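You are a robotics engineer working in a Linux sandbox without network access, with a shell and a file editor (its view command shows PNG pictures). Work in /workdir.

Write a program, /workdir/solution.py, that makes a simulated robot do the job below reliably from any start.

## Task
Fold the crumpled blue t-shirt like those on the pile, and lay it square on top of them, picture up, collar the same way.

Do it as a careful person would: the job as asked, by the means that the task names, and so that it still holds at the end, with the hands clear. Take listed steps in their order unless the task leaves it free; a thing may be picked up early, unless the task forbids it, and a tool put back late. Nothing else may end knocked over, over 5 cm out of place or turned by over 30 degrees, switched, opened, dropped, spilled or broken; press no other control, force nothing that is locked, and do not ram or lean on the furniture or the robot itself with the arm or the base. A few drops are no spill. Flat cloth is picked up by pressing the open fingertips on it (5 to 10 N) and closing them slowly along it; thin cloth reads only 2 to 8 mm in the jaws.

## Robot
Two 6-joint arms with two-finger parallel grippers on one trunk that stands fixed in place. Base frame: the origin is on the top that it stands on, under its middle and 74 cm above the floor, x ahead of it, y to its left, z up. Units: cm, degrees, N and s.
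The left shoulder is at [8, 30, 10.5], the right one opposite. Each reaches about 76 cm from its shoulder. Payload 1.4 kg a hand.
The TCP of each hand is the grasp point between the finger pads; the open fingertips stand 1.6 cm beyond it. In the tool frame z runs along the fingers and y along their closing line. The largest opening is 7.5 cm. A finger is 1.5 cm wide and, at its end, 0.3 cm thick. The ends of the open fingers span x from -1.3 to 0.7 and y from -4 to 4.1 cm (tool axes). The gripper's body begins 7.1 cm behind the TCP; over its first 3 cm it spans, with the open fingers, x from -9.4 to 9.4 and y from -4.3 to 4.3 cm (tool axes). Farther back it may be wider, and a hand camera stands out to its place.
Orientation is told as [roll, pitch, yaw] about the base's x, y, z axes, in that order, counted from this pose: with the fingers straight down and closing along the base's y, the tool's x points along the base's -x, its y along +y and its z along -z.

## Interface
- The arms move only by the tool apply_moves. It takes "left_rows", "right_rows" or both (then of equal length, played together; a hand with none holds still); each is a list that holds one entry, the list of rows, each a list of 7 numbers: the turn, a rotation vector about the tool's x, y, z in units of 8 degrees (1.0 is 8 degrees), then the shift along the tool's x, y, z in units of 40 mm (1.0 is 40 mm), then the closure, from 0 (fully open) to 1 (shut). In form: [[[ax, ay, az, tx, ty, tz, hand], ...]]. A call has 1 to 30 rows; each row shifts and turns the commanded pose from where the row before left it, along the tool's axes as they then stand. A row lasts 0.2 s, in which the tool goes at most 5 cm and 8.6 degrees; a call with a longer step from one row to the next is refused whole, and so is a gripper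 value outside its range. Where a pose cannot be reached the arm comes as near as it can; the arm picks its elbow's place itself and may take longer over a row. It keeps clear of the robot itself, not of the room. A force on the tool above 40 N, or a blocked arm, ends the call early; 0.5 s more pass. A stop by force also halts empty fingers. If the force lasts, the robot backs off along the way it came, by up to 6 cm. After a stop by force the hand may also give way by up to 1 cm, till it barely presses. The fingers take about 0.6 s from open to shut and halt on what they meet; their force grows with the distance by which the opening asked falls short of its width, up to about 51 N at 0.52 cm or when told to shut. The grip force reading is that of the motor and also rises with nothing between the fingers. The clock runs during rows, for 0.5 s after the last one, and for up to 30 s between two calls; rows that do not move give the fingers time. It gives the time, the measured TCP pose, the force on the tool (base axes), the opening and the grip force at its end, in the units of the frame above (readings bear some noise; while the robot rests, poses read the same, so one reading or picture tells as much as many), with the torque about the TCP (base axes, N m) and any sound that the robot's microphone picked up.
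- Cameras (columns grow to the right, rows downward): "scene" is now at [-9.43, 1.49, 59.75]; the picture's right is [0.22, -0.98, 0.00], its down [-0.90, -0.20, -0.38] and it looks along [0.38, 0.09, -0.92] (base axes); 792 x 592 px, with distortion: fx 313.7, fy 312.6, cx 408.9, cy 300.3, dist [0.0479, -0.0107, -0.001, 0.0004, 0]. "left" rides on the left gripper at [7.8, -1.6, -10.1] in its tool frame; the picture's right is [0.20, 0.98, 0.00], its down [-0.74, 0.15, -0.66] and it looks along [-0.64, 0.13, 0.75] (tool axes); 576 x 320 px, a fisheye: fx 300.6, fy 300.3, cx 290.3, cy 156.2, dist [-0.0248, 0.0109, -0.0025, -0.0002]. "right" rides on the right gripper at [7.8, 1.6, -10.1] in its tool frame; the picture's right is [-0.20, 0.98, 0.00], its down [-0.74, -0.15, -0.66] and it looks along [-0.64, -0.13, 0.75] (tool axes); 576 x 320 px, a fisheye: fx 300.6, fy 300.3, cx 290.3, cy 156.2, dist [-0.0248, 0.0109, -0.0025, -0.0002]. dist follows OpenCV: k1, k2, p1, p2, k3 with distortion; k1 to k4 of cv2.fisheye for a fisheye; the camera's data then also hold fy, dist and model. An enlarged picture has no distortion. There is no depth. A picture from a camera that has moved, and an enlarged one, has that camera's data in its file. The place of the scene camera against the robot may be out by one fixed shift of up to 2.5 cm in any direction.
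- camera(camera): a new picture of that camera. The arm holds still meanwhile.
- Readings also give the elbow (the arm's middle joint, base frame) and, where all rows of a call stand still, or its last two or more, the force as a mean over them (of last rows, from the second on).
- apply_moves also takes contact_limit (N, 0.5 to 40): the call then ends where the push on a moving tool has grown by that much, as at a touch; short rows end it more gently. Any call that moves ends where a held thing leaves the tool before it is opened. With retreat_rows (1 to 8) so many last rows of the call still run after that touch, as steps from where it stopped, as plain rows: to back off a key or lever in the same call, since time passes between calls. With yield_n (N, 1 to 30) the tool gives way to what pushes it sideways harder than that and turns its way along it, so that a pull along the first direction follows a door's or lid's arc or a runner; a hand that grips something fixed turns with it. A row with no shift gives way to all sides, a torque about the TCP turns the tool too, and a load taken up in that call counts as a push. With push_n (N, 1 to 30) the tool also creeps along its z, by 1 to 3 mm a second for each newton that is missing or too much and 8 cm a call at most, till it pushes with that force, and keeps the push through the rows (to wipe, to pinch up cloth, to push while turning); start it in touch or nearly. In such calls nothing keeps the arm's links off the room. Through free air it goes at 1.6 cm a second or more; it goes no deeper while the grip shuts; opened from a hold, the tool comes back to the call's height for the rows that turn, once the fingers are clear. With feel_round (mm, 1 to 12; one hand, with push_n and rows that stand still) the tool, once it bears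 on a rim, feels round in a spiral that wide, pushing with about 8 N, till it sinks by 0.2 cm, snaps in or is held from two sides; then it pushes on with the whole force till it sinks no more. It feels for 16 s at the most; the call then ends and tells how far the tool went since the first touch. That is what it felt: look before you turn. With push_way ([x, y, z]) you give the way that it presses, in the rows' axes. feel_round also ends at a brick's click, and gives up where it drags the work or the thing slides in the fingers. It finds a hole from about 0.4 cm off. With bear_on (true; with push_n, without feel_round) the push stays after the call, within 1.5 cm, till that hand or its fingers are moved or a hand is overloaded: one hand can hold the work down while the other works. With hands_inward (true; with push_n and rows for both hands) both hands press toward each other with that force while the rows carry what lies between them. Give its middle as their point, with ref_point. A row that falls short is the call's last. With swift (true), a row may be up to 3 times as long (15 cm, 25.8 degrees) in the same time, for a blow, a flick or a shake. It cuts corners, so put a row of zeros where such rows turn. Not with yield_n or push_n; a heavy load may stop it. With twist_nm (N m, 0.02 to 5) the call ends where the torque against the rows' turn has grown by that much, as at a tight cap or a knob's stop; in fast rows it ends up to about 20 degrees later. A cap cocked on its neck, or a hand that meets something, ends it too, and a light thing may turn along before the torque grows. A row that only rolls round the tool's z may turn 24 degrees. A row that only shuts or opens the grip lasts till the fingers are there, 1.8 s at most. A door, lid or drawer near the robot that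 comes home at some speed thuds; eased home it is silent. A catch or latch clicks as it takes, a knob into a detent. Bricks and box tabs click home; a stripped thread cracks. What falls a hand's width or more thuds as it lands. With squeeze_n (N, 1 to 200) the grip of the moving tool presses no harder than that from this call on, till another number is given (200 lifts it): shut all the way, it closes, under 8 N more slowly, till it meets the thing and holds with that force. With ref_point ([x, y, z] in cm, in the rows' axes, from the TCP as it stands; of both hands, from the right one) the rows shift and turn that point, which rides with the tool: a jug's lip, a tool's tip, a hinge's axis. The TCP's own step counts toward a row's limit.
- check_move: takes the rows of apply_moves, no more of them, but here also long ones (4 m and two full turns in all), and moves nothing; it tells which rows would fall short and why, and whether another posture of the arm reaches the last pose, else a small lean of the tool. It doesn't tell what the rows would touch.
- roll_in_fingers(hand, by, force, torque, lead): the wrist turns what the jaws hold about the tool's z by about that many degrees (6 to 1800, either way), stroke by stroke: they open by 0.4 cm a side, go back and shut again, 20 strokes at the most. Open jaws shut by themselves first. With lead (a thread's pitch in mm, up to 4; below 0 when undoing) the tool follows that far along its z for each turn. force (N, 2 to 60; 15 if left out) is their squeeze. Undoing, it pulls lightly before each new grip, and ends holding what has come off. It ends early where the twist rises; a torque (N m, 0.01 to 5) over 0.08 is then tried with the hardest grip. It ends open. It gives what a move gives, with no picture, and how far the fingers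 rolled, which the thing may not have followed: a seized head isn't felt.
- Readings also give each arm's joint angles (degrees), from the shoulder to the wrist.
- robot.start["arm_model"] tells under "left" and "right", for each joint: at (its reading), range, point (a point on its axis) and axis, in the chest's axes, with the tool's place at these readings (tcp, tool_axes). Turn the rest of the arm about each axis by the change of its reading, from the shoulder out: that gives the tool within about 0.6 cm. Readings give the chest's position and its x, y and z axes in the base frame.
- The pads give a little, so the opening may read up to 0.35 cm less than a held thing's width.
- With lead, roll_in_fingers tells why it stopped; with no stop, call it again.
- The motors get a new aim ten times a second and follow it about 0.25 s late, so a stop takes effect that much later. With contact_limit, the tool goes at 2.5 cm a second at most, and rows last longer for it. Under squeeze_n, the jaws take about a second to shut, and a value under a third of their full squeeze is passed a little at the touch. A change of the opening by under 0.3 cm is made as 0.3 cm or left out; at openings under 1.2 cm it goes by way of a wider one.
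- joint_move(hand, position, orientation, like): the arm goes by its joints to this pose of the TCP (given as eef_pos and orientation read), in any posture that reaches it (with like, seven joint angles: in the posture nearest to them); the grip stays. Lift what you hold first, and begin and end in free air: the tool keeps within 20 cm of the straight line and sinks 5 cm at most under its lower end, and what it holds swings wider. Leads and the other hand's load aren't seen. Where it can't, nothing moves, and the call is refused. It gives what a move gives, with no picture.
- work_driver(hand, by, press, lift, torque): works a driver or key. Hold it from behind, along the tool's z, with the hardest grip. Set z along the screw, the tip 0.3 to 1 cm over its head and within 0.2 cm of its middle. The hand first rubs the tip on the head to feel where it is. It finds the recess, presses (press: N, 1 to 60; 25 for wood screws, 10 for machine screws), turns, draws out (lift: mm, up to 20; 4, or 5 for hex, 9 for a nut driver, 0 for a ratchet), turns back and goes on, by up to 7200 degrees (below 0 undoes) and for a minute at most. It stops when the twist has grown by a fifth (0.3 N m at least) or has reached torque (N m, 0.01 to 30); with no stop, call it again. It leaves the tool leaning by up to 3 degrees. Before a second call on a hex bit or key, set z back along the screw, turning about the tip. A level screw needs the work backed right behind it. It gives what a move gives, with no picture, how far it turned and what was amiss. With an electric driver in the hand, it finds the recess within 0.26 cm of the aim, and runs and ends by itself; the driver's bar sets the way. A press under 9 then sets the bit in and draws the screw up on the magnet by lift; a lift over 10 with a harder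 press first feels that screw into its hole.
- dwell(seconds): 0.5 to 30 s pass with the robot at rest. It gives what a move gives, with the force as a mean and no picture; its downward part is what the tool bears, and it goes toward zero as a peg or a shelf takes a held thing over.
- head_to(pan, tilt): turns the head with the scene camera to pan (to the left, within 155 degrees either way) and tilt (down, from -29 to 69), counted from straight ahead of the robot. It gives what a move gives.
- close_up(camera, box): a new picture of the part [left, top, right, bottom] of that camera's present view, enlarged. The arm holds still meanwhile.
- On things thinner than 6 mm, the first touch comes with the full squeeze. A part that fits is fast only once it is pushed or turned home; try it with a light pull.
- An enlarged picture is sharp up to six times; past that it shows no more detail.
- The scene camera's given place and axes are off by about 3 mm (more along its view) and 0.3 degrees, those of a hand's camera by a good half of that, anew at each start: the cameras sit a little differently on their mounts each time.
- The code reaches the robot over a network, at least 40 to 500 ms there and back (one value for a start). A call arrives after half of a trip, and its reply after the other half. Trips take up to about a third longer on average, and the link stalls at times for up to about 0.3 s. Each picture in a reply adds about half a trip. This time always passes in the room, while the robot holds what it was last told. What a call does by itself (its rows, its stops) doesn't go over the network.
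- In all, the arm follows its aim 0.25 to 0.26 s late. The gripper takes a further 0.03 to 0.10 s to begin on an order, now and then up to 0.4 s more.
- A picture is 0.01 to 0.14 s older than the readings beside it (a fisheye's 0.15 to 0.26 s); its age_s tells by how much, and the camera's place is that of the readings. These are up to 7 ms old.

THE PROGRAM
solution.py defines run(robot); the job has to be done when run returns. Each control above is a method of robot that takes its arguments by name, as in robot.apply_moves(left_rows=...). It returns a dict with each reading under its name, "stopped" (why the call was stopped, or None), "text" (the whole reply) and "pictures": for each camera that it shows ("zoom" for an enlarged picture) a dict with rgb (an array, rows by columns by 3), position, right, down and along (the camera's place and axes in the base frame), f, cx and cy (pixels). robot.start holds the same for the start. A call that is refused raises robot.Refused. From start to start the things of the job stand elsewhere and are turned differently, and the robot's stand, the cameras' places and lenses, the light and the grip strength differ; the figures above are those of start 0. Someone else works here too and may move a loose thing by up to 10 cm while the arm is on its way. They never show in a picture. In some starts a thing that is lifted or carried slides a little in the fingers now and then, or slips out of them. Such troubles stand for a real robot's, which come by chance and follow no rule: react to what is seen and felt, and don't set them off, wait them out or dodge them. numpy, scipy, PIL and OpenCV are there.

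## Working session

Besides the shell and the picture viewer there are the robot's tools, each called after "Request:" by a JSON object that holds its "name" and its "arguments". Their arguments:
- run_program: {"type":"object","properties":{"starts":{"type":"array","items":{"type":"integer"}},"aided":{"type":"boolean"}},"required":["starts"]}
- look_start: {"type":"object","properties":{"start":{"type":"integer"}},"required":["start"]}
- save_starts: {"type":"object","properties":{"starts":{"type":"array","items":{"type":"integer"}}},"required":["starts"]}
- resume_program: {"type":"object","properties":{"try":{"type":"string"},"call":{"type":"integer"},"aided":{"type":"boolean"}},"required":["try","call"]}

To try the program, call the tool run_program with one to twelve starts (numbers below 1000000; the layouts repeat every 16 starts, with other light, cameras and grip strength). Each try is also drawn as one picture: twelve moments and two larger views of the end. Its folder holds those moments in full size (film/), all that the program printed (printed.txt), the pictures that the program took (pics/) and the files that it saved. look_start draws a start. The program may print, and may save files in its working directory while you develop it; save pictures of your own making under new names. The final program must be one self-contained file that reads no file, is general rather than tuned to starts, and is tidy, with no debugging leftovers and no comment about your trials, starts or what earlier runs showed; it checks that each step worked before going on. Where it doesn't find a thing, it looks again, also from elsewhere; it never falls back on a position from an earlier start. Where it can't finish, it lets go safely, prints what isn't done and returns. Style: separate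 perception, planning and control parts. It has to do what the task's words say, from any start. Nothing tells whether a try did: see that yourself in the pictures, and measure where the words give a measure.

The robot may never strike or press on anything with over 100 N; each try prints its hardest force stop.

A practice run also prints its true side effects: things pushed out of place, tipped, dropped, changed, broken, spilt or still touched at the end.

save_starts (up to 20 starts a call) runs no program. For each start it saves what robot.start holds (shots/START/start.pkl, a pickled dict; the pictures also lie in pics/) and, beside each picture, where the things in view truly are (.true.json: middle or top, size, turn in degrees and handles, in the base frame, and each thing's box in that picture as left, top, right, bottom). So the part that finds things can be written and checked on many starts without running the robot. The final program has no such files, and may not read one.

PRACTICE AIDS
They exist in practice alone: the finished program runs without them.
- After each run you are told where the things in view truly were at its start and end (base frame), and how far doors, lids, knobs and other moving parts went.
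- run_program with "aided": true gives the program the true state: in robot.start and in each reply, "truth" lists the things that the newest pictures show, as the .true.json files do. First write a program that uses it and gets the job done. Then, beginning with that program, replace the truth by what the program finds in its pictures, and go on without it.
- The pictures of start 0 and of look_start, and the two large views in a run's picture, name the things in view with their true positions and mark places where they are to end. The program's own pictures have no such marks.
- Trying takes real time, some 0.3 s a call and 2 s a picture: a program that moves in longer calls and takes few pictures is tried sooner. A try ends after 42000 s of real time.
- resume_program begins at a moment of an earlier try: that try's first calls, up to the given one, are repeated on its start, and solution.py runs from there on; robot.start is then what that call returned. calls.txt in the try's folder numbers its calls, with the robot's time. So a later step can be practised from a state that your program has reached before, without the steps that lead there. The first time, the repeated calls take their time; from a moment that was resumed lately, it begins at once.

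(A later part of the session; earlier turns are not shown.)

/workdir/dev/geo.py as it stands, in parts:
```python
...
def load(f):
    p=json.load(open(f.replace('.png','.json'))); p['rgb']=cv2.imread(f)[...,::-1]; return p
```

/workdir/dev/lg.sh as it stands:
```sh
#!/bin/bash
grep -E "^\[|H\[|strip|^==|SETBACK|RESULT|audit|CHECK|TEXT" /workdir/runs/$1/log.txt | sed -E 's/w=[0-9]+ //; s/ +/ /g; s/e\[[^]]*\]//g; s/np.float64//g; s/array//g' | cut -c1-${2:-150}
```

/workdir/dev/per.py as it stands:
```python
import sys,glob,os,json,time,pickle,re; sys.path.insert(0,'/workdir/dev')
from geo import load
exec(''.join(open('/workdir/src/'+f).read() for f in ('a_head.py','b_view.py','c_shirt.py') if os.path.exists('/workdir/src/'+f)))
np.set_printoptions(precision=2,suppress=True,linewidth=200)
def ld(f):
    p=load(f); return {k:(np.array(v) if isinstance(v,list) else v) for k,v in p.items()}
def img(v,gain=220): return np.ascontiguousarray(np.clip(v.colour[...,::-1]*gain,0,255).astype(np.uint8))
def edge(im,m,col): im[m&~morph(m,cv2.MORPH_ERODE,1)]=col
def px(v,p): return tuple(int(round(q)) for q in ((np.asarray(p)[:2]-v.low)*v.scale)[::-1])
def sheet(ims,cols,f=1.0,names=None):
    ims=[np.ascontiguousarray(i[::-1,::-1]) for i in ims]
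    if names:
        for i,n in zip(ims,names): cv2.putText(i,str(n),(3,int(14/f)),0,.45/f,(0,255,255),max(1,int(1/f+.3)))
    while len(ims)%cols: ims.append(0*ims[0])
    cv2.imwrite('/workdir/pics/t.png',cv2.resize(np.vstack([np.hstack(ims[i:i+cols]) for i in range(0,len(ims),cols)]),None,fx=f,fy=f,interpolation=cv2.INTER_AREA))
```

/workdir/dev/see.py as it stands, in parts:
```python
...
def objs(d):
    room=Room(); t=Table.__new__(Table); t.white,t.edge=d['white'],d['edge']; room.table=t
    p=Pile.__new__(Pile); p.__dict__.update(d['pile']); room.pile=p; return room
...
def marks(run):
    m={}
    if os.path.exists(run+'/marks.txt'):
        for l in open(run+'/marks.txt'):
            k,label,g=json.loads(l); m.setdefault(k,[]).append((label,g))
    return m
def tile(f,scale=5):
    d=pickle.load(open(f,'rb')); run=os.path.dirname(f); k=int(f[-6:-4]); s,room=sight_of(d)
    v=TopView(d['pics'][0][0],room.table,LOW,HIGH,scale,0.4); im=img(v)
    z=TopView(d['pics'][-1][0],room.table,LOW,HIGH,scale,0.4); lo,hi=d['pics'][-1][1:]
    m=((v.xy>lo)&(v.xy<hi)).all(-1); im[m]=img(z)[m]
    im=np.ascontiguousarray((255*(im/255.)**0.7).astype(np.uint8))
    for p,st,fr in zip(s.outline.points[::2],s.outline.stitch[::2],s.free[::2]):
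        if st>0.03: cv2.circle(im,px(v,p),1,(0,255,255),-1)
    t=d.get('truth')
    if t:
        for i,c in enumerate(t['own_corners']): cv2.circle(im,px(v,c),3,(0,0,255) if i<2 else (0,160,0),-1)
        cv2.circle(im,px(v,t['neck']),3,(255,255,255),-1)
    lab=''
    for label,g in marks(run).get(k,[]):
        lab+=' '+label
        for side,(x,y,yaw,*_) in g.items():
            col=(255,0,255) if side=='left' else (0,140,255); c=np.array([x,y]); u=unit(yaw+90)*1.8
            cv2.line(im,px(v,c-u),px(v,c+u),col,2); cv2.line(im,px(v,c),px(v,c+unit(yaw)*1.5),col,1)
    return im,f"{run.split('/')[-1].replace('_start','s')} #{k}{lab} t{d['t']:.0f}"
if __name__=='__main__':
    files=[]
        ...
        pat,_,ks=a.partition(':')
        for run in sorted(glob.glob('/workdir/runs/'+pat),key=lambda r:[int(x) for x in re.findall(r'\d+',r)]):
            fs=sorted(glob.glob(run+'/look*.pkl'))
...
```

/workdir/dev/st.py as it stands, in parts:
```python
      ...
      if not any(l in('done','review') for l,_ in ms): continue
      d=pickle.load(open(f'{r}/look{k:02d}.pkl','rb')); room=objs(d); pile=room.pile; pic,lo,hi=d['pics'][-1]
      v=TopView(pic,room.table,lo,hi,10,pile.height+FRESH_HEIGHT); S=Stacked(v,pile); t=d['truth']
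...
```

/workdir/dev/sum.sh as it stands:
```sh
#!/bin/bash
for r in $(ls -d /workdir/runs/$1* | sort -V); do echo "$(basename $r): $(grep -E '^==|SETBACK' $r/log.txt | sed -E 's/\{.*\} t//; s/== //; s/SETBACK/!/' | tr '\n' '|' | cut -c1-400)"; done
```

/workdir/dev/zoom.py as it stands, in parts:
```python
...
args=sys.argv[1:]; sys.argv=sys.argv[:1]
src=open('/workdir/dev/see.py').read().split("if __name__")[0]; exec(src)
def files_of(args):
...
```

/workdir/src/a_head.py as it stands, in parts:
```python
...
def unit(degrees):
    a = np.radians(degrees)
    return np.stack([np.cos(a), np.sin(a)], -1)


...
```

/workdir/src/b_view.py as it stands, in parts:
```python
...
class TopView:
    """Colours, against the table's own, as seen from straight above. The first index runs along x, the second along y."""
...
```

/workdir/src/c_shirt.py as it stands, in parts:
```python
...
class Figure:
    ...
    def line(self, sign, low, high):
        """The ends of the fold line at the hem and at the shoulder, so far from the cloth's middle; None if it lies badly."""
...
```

View /workdir/pics/t.png

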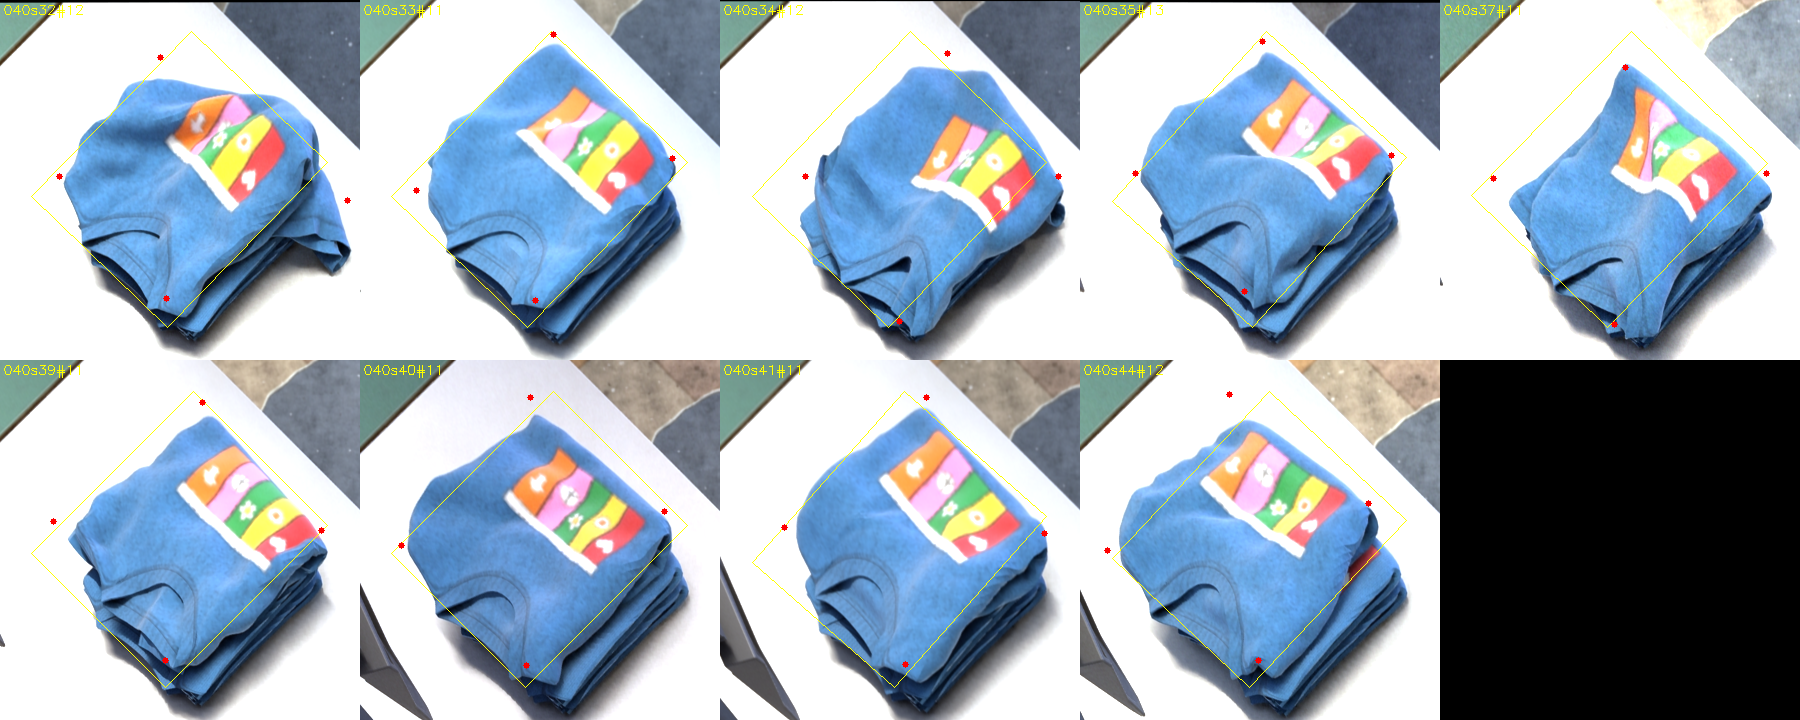

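```bash
cd /workdir; cat > dev/pk.py <<'E'
# pk.py run_glob : packets before clamping, with the finger paths
import sys
args=sys.argv[1:]; sys.argv=sys.argv[:1]
src=open('/workdir/dev/see.py').read().split("if __name__")[0]; exec(src)
ims=[];names=[]
for pat in args:
  for r in sorted(glob.glob('/workdir/runs/'+pat),key=lambda r:[int(x) for x in re.findall(r'\d+',r)]):
    for k,ms in marks(r).items():
      for l,g in ms:
        if l!='packet': continue
        d=pickle.load(open(f'{r}/look{k:02d}.pkl','rb')); room=objs(d); pic,lo,hi=d['pics'][-1]
        c=(np.array(g['left'][:2])+g['right'][:2])/2+[0,-4]
        v=TopView(pic,room.table,c-17,c+17,10,0.4); im=img(v,300)
        for side,(x,y,yaw,*_) in g.items():
            p=np.array([x,y]); q=p-5.8*unit(yaw-90)
            cv2.line(im,px(v,p),px(v,q),(255,0,255),2)
        t=d['truth']
        if t:
            for i,cc in enumerate(t['own_corners']): cv2.circle(im,px(v,cc),3,(0,0,255) if i<2 else (0,160,0),-1)
            for cc in t['corners']: cv2.circle(im,px(v,cc),3,(0,255,255),-1)
        ims.append(im); names.append(r.split('/')[-1].replace('_start','s')+f'#{k}')
sheet(ims,min(len(ims),6),1.0,names)
E
python3 dev/pk.py '040_start*'
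```

```text
(no output)
```

View /workdir/pics/t.png

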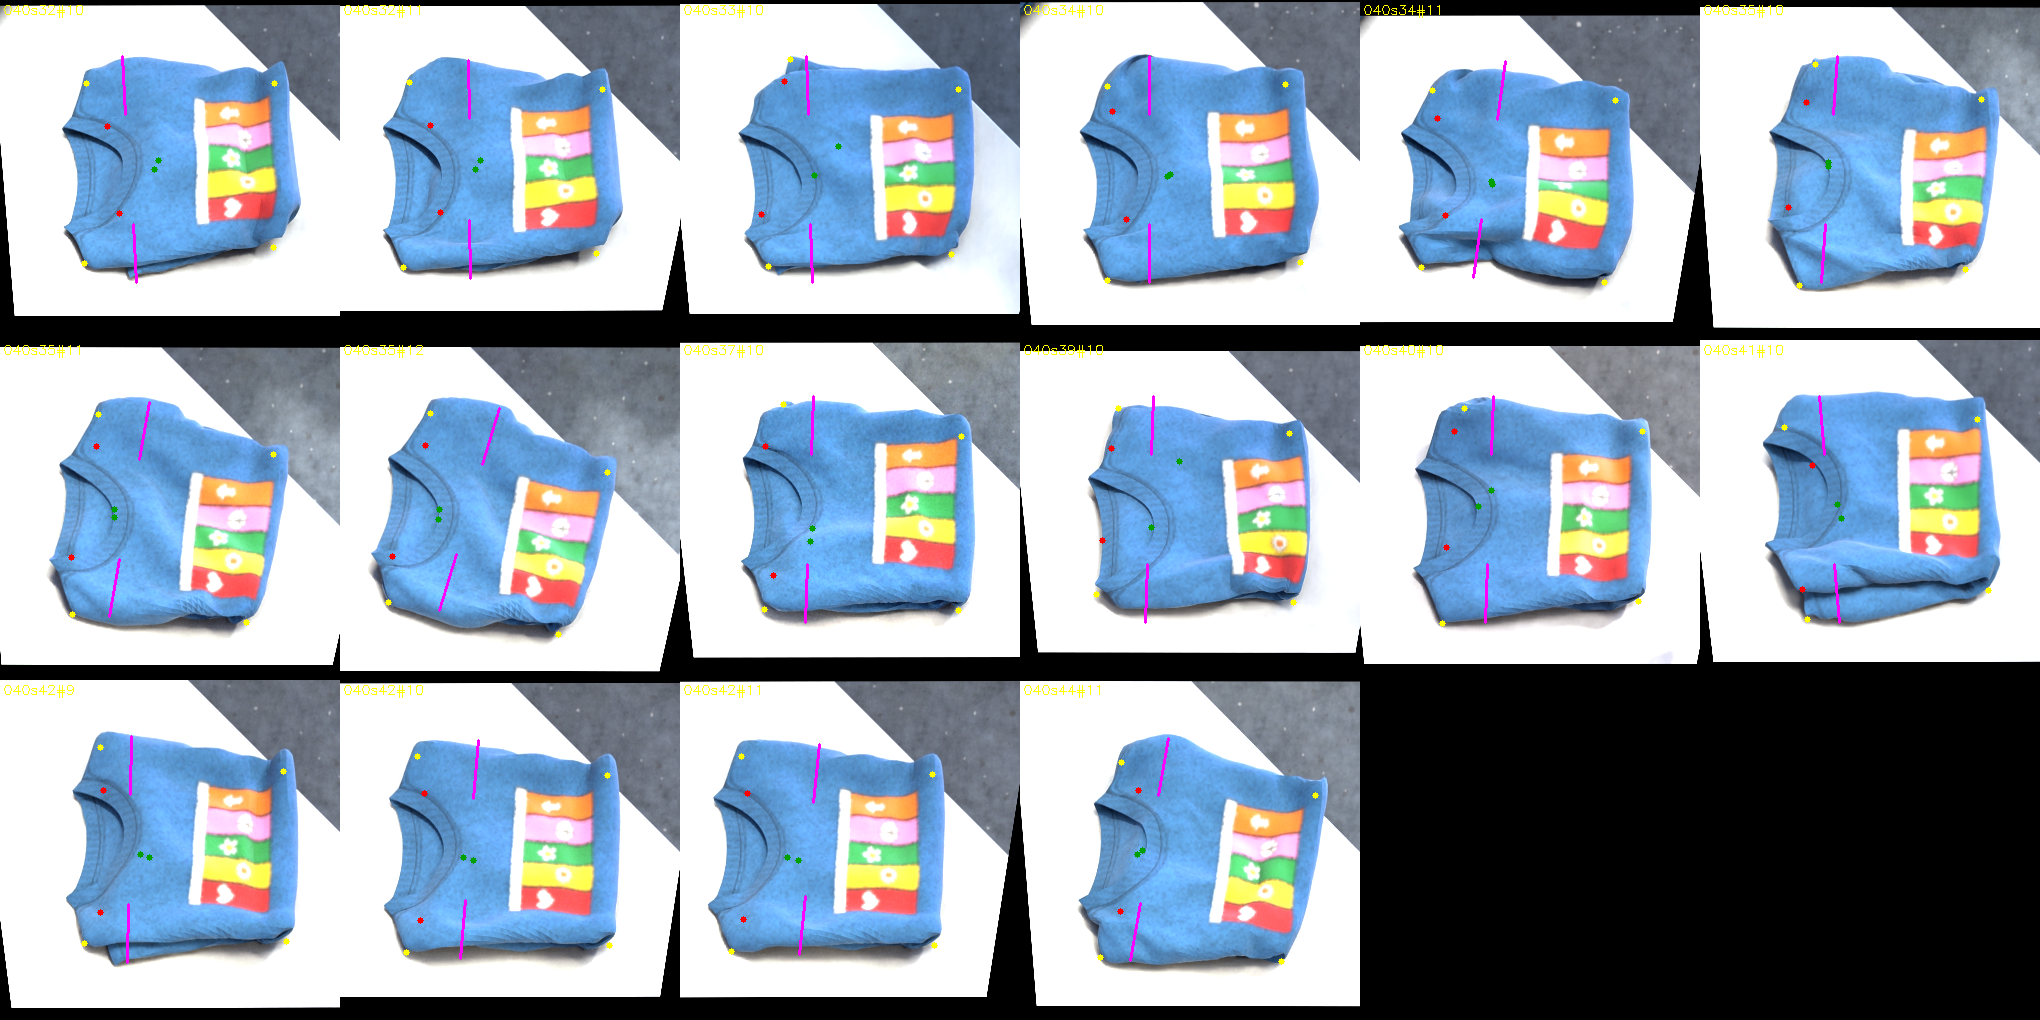

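```bash
cd /workdir; for s in 32 34 33; do grep -nE "tuck|release|SETBACK|audit|CHECK|TEXT" runs/040_start$s/log.txt | sed -E 's/w=[0-9]+ //; s/ +/ /g; s/np.float64//g; s/array//g' | cut -c1-420 | tail -22; echo; done; cat dev/pl.py dev/ed.py
```

```text
194: TEXT ['stops so far: 1'] [-13.5, -21.4, 0.0, 99.2, 81.7, 89.7, -0.2] [0.3, -21.7, 0.0, 99.4, 81.6, 90.4, -0.1]
197: TEXT ['stops so far: 1'] [-16.1, -20.1, 0.0, 122.8, 62.4, 70.2, -52.4] [0.3, -21.7, 0.0, 99.4, 81.6, 90.3, -0.1]
200: TEXT ['stops so far: 1'] [-13.9, -21.8, 0.0, 100.0, 82.0, 89.6, -0.1] [0.2, -21.7, 0.0, 99.4, 81.6, 90.3, -0.1]
204: TEXT ['stops so far: 1'] [18.4, 20.5, 0.0, 88.3, 70.6, 89.7, -25.3] [0.2, -21.7, 0.0, 99.4, 81.6, 90.3, -0.1]
207: TEXT ['stops so far: 1'] [18.7, 20.8, 0.0, 93.8, 65.0, 89.4, -25.2] [0.2, -21.7, 0.0, 99.4, 81.6, 90.3, -0.1]
210: TEXT ['stops so far: 1'] [78.2, 16.9, 0.0, 27.0, 49.9, 104.6, 9.9] [0.2, -21.7, 0.0, 99.5, 81.6, 90.3, -0.1]
213: TEXT ['stops so far: 1'] [25.6, -33.7, 0.0, 147.3, 55.8, 73.8, -52.5] [0.2, -21.7, 0.0, 99.5, 81.7, 90.3, -0.1]
218: TEXT ['stops so far: 1'] [25.6, -33.8, 0.0, 147.4, 55.8, 73.8, -52.5] [48.2, 14.0, 0.0, 107.0, 58.2, 89.4, -72.3]
221: TEXT ['stops so far: 1'] [25.6, -33.8, 0.0, 147.4, 55.8, 73.8, -52.5] [48.7, 15.7, 0.0, 110.9, 53.1, 90.4, -72.1]
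222:[let_go>release] t=265.5 | l [18. 22.4 2.2] e[ 0. -0.1 -0.3] a[-80 19 -1] F-2.4 w3.53 | r [29.8 -9.4 0.5] e[-0. -0.3 1.4] a[121 0 0] F8.9 w0.5 
224: TEXT ['stops so far: 1'] [25.4, -34.3, 0.0, 147.6, 56.1, 73.9, -52.7] [48.8, 15.7, 0.0, 110.9, 53.1, 90.4, -72.1]
227: TEXT ['stops so far: 1'] [-13.2, -21.8, 0.0, 99.9, 81.8, 89.8, 0.2] [48.8, 15.7, 0.0, 110.9, 53.2, 90.4, -72.1]
230: TEXT ['stops so far: 1'] [-13.2, -21.8, 0.0, 99.9, 81.8, 89.8, 0.2] [75.3, 18.7, 0.0, 31.0, 40.8, 101.7, 5.9]
233: TEXT ['stops so far: 1'] [-13.3, -21.8, 0.0, 99.8, 81.8, 89.8, 0.2] [25.0, -30.9, 0.0, 147.5, 44.8, 70.8, -43.7]
238: TEXT ['stops so far: 1'] [59.8, 6.1, 0.0, 128.4, 70.4, 100.3, -22.5] [24.8, -30.9, 0.0, 147.6, 44.8, 70.7, -43.8]
241: TEXT ['stops so far: 1'] [59.9, 10.3, 0.0, 131.6, 65.4, 101.1, -22.3] [24.8, -31.0, 0.0, 147.6, 44.8, 70.7, -43.8]
244: TEXT ['stops so far: 1'] [12.9, 0.3, 0.0, 41.2, 83.9, 87.3, -14.2] [22.0, 2.6, 0.0, 39.1, 83.7, 90.3, -7.3]
247: TEXT ['stops so far: 1'] [10.0, 0.2, 0.0, 41.2, 84.0, 84.7, -15.9] [19.4, 2.5, 0.0, 39.2, 83.7, 88.0, -8.9]
250: TEXT ['stops so far: 1'] [27.5, -37.9, 0.0, 149.4, 57.9, 78.4, 23.6] [47.0, -34.3, 0.0, 148.1, 49.6, 84.9, 43.6]
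253:[let_go>release] t=301.2 | l [13.6 20. 2.7] e[ 0.1 -0. 0.2] a[ -5 5 -15] F1.2 w0.32 | r [ 13.5 -15.2 2.6] e[-0. -0.2 -0.3] a[ 5 8 15] F-2.4 w3.56 
255: TEXT ['stops so far: 1'] [27.5, -37.9, 0.0, 149.4, 57.9, 78.4, 23.6] [47.0, -33.8, 0.0, 148.2, 49.8, 84.9, 43.6]
258: TEXT ['stops so far: 1'] [27.5, -37.9, 0.0, 149.5, 57.9, 78.4, 23.7] [0.0, -22.1, 0.0, 100.0, 82.2, 89.6, 0.0]

166: TEXT ['stops so far: 1'] [42.5, 53.0, 0.0, 45.0, 83.1, 64.9, -50.7] [79.9, 9.0, 0.0, 114.8, 43.7, 116.7, -6.4]
169: TEXT ['stops so far: 1'] [44.6, 45.0, 0.0, 65.1, 69.9, 63.7, -48.4] [75.2, 11.7, 0.0, 120.5, 30.8, 117.9, -13.0]
170: audit trouble 1.3 at row 0 of 12
173: TEXT ['stops so far: 1'] [55.6, 40.7, 0.0, 30.0, 82.6, 75.3, -38.8] [84.5, -10.1, 0.0, 105.9, 74.1, 133.9, -4.6]
176: TEXT ['stops so far: 1'] [14.4, 38.9, 0.0, 30.1, 84.6, 86.0, -35.4] [49.3, 18.6, 0.0, 85.5, 19.3, 82.9, -86.6]
179: TEXT ['stops so far: 1'] [-4.4, 40.1, 0.0, 62.7, 81.2, 64.2, -46.5] [61.5, 33.8, 0.0, 88.1, 9.1, 91.5, -78.9]
182: TEXT ['stops so far: 1'] [-9.3, 45.5, 0.0, 49.9, 83.6, 64.8, -48.1] [63.3, 25.8, 0.0, 97.7, 10.0, 92.2, -78.1]
185: TEXT ['stops so far: 1'] [-14.0, -21.4, 0.0, 99.6, 81.7, 89.6, -0.6] [0.6, -21.6, 0.0, 99.3, 81.6, 90.6, 0.2]
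191: TEXT ['stops so far: 1'] [-14.0, -21.4, 0.0, 99.6, 81.7, 89.6, -0.6] [53.4, 12.6, 0.0, 99.4, 33.7, 94.8, 6.6]
194: TEXT ['stops so far: 1'] [-14.0, -21.5, 0.0, 99.6, 81.7, 89.6, -0.6] [29.9, 52.2, 0.0, 32.6, 66.9, 66.9, -73.0]
197: TEXT ['stops so far: 1'] [-14.1, -21.5, 0.0, 99.6, 81.8, 89.6, -0.6] [1.1, -21.6, 0.0, 99.1, 81.9, 90.8, 0.1]
200: TEXT ['stops so far: 1'] [-15.8, -21.5, 0.0, 123.8, 62.0, 70.5, -51.5] [1.1, -21.6, 0.0, 99.2, 81.9, 90.8, 0.1]
203: TEXT ['stops so far: 1'] [-14.0, -22.0, 0.0, 100.3, 81.7, 89.3, -0.6] [1.1, -21.7, 0.0, 99.2, 81.9, 90.8, 0.1]
207: TEXT ['stops so far: 1'] [18.7, 20.1, 0.0, 89.3, 69.8, 89.6, -24.7] [1.0, -21.7, 0.0, 99.2, 81.9, 90.8, 0.1]
210: TEXT ['stops so far: 1'] [18.7, 21.3, 0.0, 94.2, 64.4, 90.0, -25.0] [1.0, -21.7, 0.0, 99.2, 81.9, 90.7, 0.1]
213: TEXT ['stops so far: 1'] [79.0, 14.6, 0.0, 31.6, 48.0, 105.3, 9.9] [1.0, -21.7, 0.0, 99.3, 82.0, 90.7, 0.1]
216: TEXT ['stops so far: 1'] [25.9, -34.6, 0.0, 147.4, 56.5, 73.8, -51.8] [0.9, -21.7, 0.0, 99.3, 82.0, 90.7, 0.1]
221: TEXT ['stops so far: 1'] [25.9, -34.6, 0.0, 147.4, 56.5, 73.8, -51.8] [63.9, -6.6, 0.0, 129.3, 56.7, 89.7, 1.0]
224: TEXT ['stops so far: 1'] [25.9, -34.6, 0.0, 147.4, 56.5, 73.8, -51.8] [64.0, -4.4, 0.0, 133.9, 50.1, 88.3, 1.0]
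225:[let_go>release] t=298.8 | l [17.8 22.5 2.3] e[-0.2 0. -0.2] a[-80 19 -1] F0.1 w3.53 | r [ 13.6 -13.1 0.2] e[-0.5 0.4 0.9] a[63 0 0] F9.9 w0.4 
227: TEXT ['stops so far: 1'] [25.2, -34.9, 0.0, 147.6, 56.9, 73.8, -53.1] [64.1, -4.4, 0.0, 133.9, 50.1, 88.3, 1.0]
230: TEXT ['stops so far: 1'] [-14.2, -21.9, 0.0, 100.1, 82.0, 89.3, -0.9] [64.1, -4.4, 0.0, 133.9, 50.1, 88.3, 1.0]

32:[let_go>release] t=48.3 | l [13.4 22.7 2.6] e[-0.1 0.2 -0.3] a[ 10 -11 -12] F0.4 w3.56 | r [ 13.6 -12.4 2.8] e[0.1 0.1 0.3] a[ 5 8 15] F0.9 w0.25 
56:[let_go>release] t=74.8 | l [13.5 22.6 2.7] e[-0. 0.1 -0.2] a[ 10 -11 -12] F-0.3 w3.47 | r [ 13.6 -12.5 2.8] e[ 0.1 0. -0.1] a[ 5 8 15] F-0.5 w3.47 
71:[let_go>release] t=101.9 | l [ 44.4 -18.1 1.4] e[-0.2 -0.1 -0.8] a[-98 45 1] F0.1 w3.47 | r [ 19.4 -18. 2.1] e[ 0. 0. -0.1] a[-65 0 0] F-0.3 w3.47 
75:== 7 tuck {'right': (([ 26.4, -17.7]), ([79.1, 0. , 0. ])), 'left': (([27. , 19.9]), ([-107.9, 0. , 0. ]))} t 106.9
80:[tuck>move] t=119.7 | l [46.1 19.9 32.8] e[-0.3 -0.3 -0.2] a[-113 -5 36] F-3.6 w0.37 | r [ 44.1 -17.2 32.7] e[-0.4 0.2 -0.3] a[ 80 9 -39] F-3.5 w0.34 
82:[tuck>move] t=125.6 | l [16.8 21.6 1.3] e[ 0.3 -0.6 0.1] a[-107 -11 7] F0.8 w0.37 | r [ 15.1 -15.8 1.5] e[0.6 0.4 0.3] a[ 74 -8 -20] F0.9 w0.34 
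84:[release>move] t=127.4 | l [14.9 22.4 1.4] e[-0.1 0.2 -0.2] a[-112 -18 3] F0.6 w3.44 | r [ 13.3 -16.2 1.7] e[ 0.3 -0.1 0.1] a[ 74 -8 -20] F-0.4 w3.38 
88:== 8 tuck {'right': (([ 30.1, -15.7]), ([102.9, 0. , 0. ])), 'left': (([31.5, 20.9]), ([-92.1, 0. , 0. ]))} t 132.5
93:[tuck>move] t=143.2 | l [17.6 21.1 15.6] e[ 0.1 -0.3 0.1] a[-90 10 7] F0.3 w0.37 | r [ 16.4 -14.9 15.5] e[0.2 0.3 0. ] a[102 6 -2] F0.5 w0.34 
95:[tuck>move] t=146.6 | l [31.9 21. 1.2] e[-0.6 -0.2 -0. ] a[-92 0 -10] F0.0 w0.37 | r [ 30.9 -16. 1.3] e[-0.3 0.2 0.1] a[103 0 10] F-0.5 w0.34 
97:[let_go>release] t=152.6 | l [32.2 21.1 1.4] e[-0.3 -0.1 -0.2] a[-92 0 -10] F-0.5 w3.47 | r [ 30.9 -16.1 1.5] e[-0.2 0.1 -0.1] a[103 0 10] F-0.5 w3.53 
111:[halve>release] t=178.4 | l [ 31.8 -13.6 3.2] e[-0.1 -0. 0.2] a[ 7 0 -7] F-1.4 w3.04 | r [ 18.1 -13.2 2.9] e[ 0.2 -0.1 -0.1] a[-5 47 0] F0.3 w3.01 
161: audit trouble 0.6 at row 7 of 22
172:[let_go>release] t=276.6 | l [13.3 22.8 2.5] e[-0.2 0.3 -0.4] a[ 10 -11 -12] F-1.2 w3.47 | r [ 13.7 -12.5 2.9] e[ 0.2 -0. 0.4] a[ 5 8 15] F0.5 w0.19 
201:[let_go>release] t=304.4 | l [13.7 22.7 2.6] e[0.2 0.2 0.1] a[ 10 -11 -11] F1.2 w0.25 | r [ 13.6 -12.7 2.8] e[ 0.1 -0.2 -0.1] a[ 5 8 15] F-0.3 w3.5 

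import sys,pickle,time
exec(''.join(open('/workdir/src/'+f).read() for f in ('a_head.py','b_view.py','c_shirt.py','d_motion.py','d_steps.py','e_control.py')))
np.set_printoptions(precision=1,suppress=True,linewidth=200)
def setup(n,run=None):
    import glob
    d=pickle.load(open(run or sorted(glob.glob(f'/workdir/runs/*_start{n}/look01.pkl'))[0],'rb'))
    room=Room(); t=Table.__new__(Table); t.white,t.edge=d['white'],d['edge']; room.table=t
    p=Pile.__new__(Pile); p.__dict__.update(d['pile']); room.pile=p
    m=MotionPlanner(pickle.load(open(f'/workdir/shots/{n}/start.pkl','rb')),room); return m,CreasePlanner(m)
def show(m,poses,ways,every=4):
    p=m.plan(poses,ways,18,1.4); n=len(next(iter(p.values()))); full={k:p.get(k,np.tile(poses[k],(n,1))) for k in SIDES}; tr=m.trouble(full)
    for i in list(range(0,n-1,every))+[n-1]: print('  ',i,full['left'][i][:6],full['right'][i][:6],f'{tr[i]:.1f}')
    print('max trouble',tr.max().round(1)); return {k:full[k][-1] for k in SIDES}
def sub(f,a,b,n=1):
    p='/workdir/'+(f if '/' in f else 'src/'+f); s=open(p).read(); assert s.count(a)>=1,(f,a); open(p,'w').write(s.replace(a,b) if n==0 else s.replace(a,b,n))
def redef(f,name,new,indent='    '):
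    import re
    p='/workdir/'+(f if '/' in f else 'src/'+f); s=open(p).read()
    m=re.search(r'^(%s@staticmethod\n)?%sdef %s\(.*?(?=^\n*(%s(def |@)|class |def |# ==)|\Z)'%(indent,indent,name,indent),s,re.S|re.M); assert m,name
    open(p,'w').write(s[:m.start()]+(new.strip('\n')+'\n' if new.strip() else '')+(s[m.end():] if new.strip() else s[m.end():].lstrip('\n')))
```

```bash
cd /workdir; for s in 32 34; do grep -n -B8 -A5 "blocked" runs/040_start$s/log.txt | grep -v "H\[" | head -14 | sed -E 's/w=[0-9]+ //; s/ +/ /g; s/np.float64//g; s/array//g' | cut -c1-520; echo; done; grep -c blocked runs/039*/log.txt runs/040*/log.txt | grep -v ":0"
```

```text
74-[press_and_close>move] t=109.8 | l [25. 18. 2.8] e[ 0. -0.2 0.3] a[-109 0 0] F-0.3 w4.46 | r [ 23.6 -19.1 3. ] e[-0. 0.1 0.4] a[78 0 0] F0.9 w4.43 
76-[pinch>press_and_close] t=112.4 | l [26. 17.8 0.3] e[ 1. -0.5 1.1] a[-109 0 0] F9.1 w0.5 | r [ 24.2 -19.2 0.3] e[0.5 0.1 1. ] a[78 0 0] F8.0 w0.32 
78-[tuck>move] t=117.2 | l [43.6 18.9 32.8] e[-0.4 -0.3 -0.2] a[-110 -2 36] F-2.9 w0.32 | r [ 43.8 -18. 32.8] e[-0.2 0.2 -0.2] a[ 81 4 -41] F-2.0 w0.32 
80-[tuck>move] t=123.1 | l [14.3 18.9 1.3] e[ 0.3 -0.8 0.1] a[-118 -5 6] F-0.1 w0.32 | r [ 14.8 -18.3 1.5] e[0.8 0.3 0.3] a[ 72 -19 -20] F1.4 w0.32 
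82:[release>move] t=124.5 STOP stopped in row 4 (left hand): the arm was blocked (arm near the robot's body); the commanded pose is now the measured one | l [13.6 19.6 1.2] e[ 0.9 -0. -0.4] a[-125 -13 4] F0.6 w3.38 | r [ 14. -18.5 1.5] e[ 1.3 0.2 -0.1] a[ 72 -19 -20] F-0.1 w3.42 
84: TEXT ["left hand out of reach, approached as far as the arm can: row 4 (row 4: the arm would meet the robot's body; short by 0.4 cm and 2.0 degrees)", 'stops so far: 1', "stopped in row 4 (left hand): the arm was blocked (arm near the robot's body); the commanded pose is now the measured one"] [80.8, -20.3, 0.0, 146.1, 57.4, 99.9, -39.4] [75.7, 5.4, 0.0, 130.3, 64.6, 108.1, 10.3]
85:SETBACK stopped in row 4 (left hand): the arm was blocked (arm near the robot's body); the commanded pose is now the measured one
86-[let_go>release] t=125.7 | l [13.6 19.8 1.2] e[ 0. 0.2 -0.3] a[-121 -9 6] F-0.9 w3.38 | r [ 14. -18.7 1.7] e[-0.1 -0.2 -0.2] a[ 72 -18 -20] F-1.1 w3.42 
88- TEXT ['stops so far: 1'] [80.7, -20.5, 0.0, 146.0, 57.9, 99.9, -39.5] [75.7, 5.4, 0.0, 130.3, 65.2, 108.1, 10.3]
89-[park>move] t=130.8 | l [24.5 34.6 20.1] e[-0.4 -0.1 -0.4] a[14 20 0] F-1.9 w4.1 | r [ 25.1 -30.2 20.2] e[-0.3 -0.2 -0.3] a[ 0 21 0] F-2.0 w4.0 

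72-[press_and_close>move] t=120.2 | l [24.8 17.9 2.8] e[ 0.1 -0.2 0.2] a[-109 0 0] F1.3 w4.57 | r [ 23.6 -19.4 3.1] e[-0. 0.2 0.5] a[78 0 0] F1.5 w4.43 
74-[pinch>press_and_close] t=123.7 | l [25.1 18.1 0.1] e[ 0.5 -0.3 0.8] a[-109 0 0] F7.1 w0.36 | r [ 23.9 -19.6 0.2] e[0.2 0.1 0.9] a[78 0 0] F6.9 w0.4 
76-[tuck>move] t=128.9 | l [43.2 19.1 32.5] e[-0.3 -0.3 -0.5] a[-110 -2 36] F-2.8 w0.32 | r [ 43.3 -17.8 32.9] e[-0.2 0.5 -0.1] a[ 83 8 -38] F-3.0 w0.4 
78-[tuck>move] t=135.1 | l [13.7 19.1 1.2] e[ 0.2 -0.6 -0. ] a[-121 -9 5] F0.4 w0.32 | r [ 13.9 -18.3 1.3] e[0.4 0.5 0.1] a[ 72 -19 -20] F0.2 w0.4 
80:[release>move] t=136.8 STOP stopped in row 4 (left hand): the arm was blocked (arm near the robot's body); the commanded pose is now the measured one | l [13.2 19.7 1. ] e[ 1.2 -0.1 -0.6] a[-129 -16 2] F0.7 w3.53 | r [ 13.6 -18.5 1.3] e[ 1.6 0.3 -0.3] a[ 72 -19 -20] F0.4 w3.38 
82: TEXT ['stops so far: 1', "stopped in row 4 (left hand): the arm was blocked (arm near the robot's body); the commanded pose is now the measured one"] [83.1, -17.4, 0.0, 145.3, 58.1, 100.2, -38.7] [76.4, 6.2, 0.0, 130.4, 64.6, 107.7, 11.7]
83:SETBACK stopped in row 4 (left hand): the arm was blocked (arm near the robot's body); the commanded pose is now the measured one
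84-[let_go>release] t=138.2 | l [13.2 19.9 1.1] e[-0. 0.2 -0.3] a[-123 -11 4] F-1.4 w3.53 | r [ 13.6 -18.6 1.5] e[-0. -0.1 -0.2] a[ 71 -18 -20] F-1.6 w3.38 
86- TEXT ['stops so far: 1'] [83.1, -17.7, 0.0, 145.3, 58.8, 100.2, -38.7] [76.5, 6.2, 0.0, 130.2, 65.2, 107.7, 11.7]
87-[park>move] t=143.7 | l [24.7 34.5 20.1] e[-0.2 -0.2 -0.4] a[14 21 0] F-1.1 w3.85 | r [ 25.2 -30.1 20.2] e[-0.3 -0.1 -0.3] a[ 0 21 0] F-3.0 w3.96 

runs/039_start16/log.txt:3
runs/039_start18/log.txt:3
runs/040_start32/log.txt:3
runs/040_start34/log.txt:3
```

```bash
cd /workdir; python3 - <<'E'
import glob,pickle,json,re
for r in sorted(glob.glob('runs/040_start*')):
    out=[]
    for l in open(r+'/marks.txt'):
        k,label,g=json.loads(l)
        if label in('tuck','strip','packet','review'):
            t=pickle.load(open(f'{r}/look{k:02d}.pkl','rb'))['truth']
            out.append(f"{label}:{t['top_z']-(4.2 if label=='review' else 0):.1f}/{t['centre'][2]-(4.2 if label=='review' else 0):.1f}")
    print(r[-7:],*out)
print(open('shots/1/pics/'+sorted(f for f in __import__('os').listdir('shots/1/pics') if 'scene.true' in f)[0]).read())
E
```

```text
start32 tuck:8.7/0.6 tuck:3.0/0.7 strip:3.5/0.9 packet:5.0/1.6 packet:4.7/1.5 review:6.2/1.6
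start33 tuck:5.8/0.1 tuck:4.2/0.8 strip:2.9/0.9 packet:4.2/1.5 review:4.2/1.4
start34 tuck:8.2/0.4 tuck:3.3/0.6 strip:3.5/0.8 packet:4.1/1.6 packet:4.5/1.6 review:4.6/1.5
start35 tuck:7.5/0.4 tuck:3.4/0.7 strip:2.7/0.9 packet:4.3/1.5 packet:3.8/1.4 packet:3.8/1.4 review:4.6/1.7
start36
start37 tuck:8.4/0.3 tuck:3.0/0.6 strip:2.2/0.8 packet:3.8/1.4 review:5.0/1.5
start39 tuck:5.4/0.4 tuck:2.5/0.7 strip:3.0/0.9 packet:4.0/1.4 review:3.7/1.4
start40 tuck:4.8/0.0 tuck:2.9/0.7 strip:2.6/0.8 packet:4.3/1.2 review:4.0/1.2
start41 tuck:4.3/0.0 tuck:2.1/0.6 strip:3.0/0.9 packet:4.7/1.5 review:4.3/1.5
start42 tuck:3.8/-0.3 tuck:2.2/0.6 strip:2.8/0.8 packet:4.2/1.5 packet:3.9/1.4 packet:3.8/1.3
start43 tuck:6.3/0.5
start44 tuck:3.1/0.0 tuck:2.9/0.7 strip:3.1/1.0 packet:4.1/1.5 review:3.6/1.3
{"time_s": 0.0, "things": [{"name": "blue t-shirt", "centre": [26.2, -1.0, 2.4], "corners": [[22.8, 10.2, 0.2], [18.3, -10.3, 2.7], [27.9, -13.8, 1.2], [34.2, 6.0, 1.2]], "top_z": 6.8, "own_corners": [[25.0, -3.8, 0.1], [27.2, -2.8, 0.1], [27.3, 4.3, 0.1], [31.7, -7.2, 0.7]], "lies_open": 0.24, "neck": [21.3, 2.6, 1.0], "box": [360, 233, 467, 311]}, {"name": "folded blue t-shirt", "centre": [46.2, 25.2, 3.1], "size": [18.9, 22.9, 2.1], "yaw": 46.0, "tilt": 0, "foot_top_z": [2.1, 4.2], "box": [253, 167, 357, 246]}, {"name": "folded blue t-shirt", "centre": [46.9, 25.7, 1.0], "size": [18.9, 22.9, 2.1], "yaw": 44.0, "tilt": 0, "foot_top_z": [-0.2, 2.2], "box": [259, 201, 358, 250]}]}
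```

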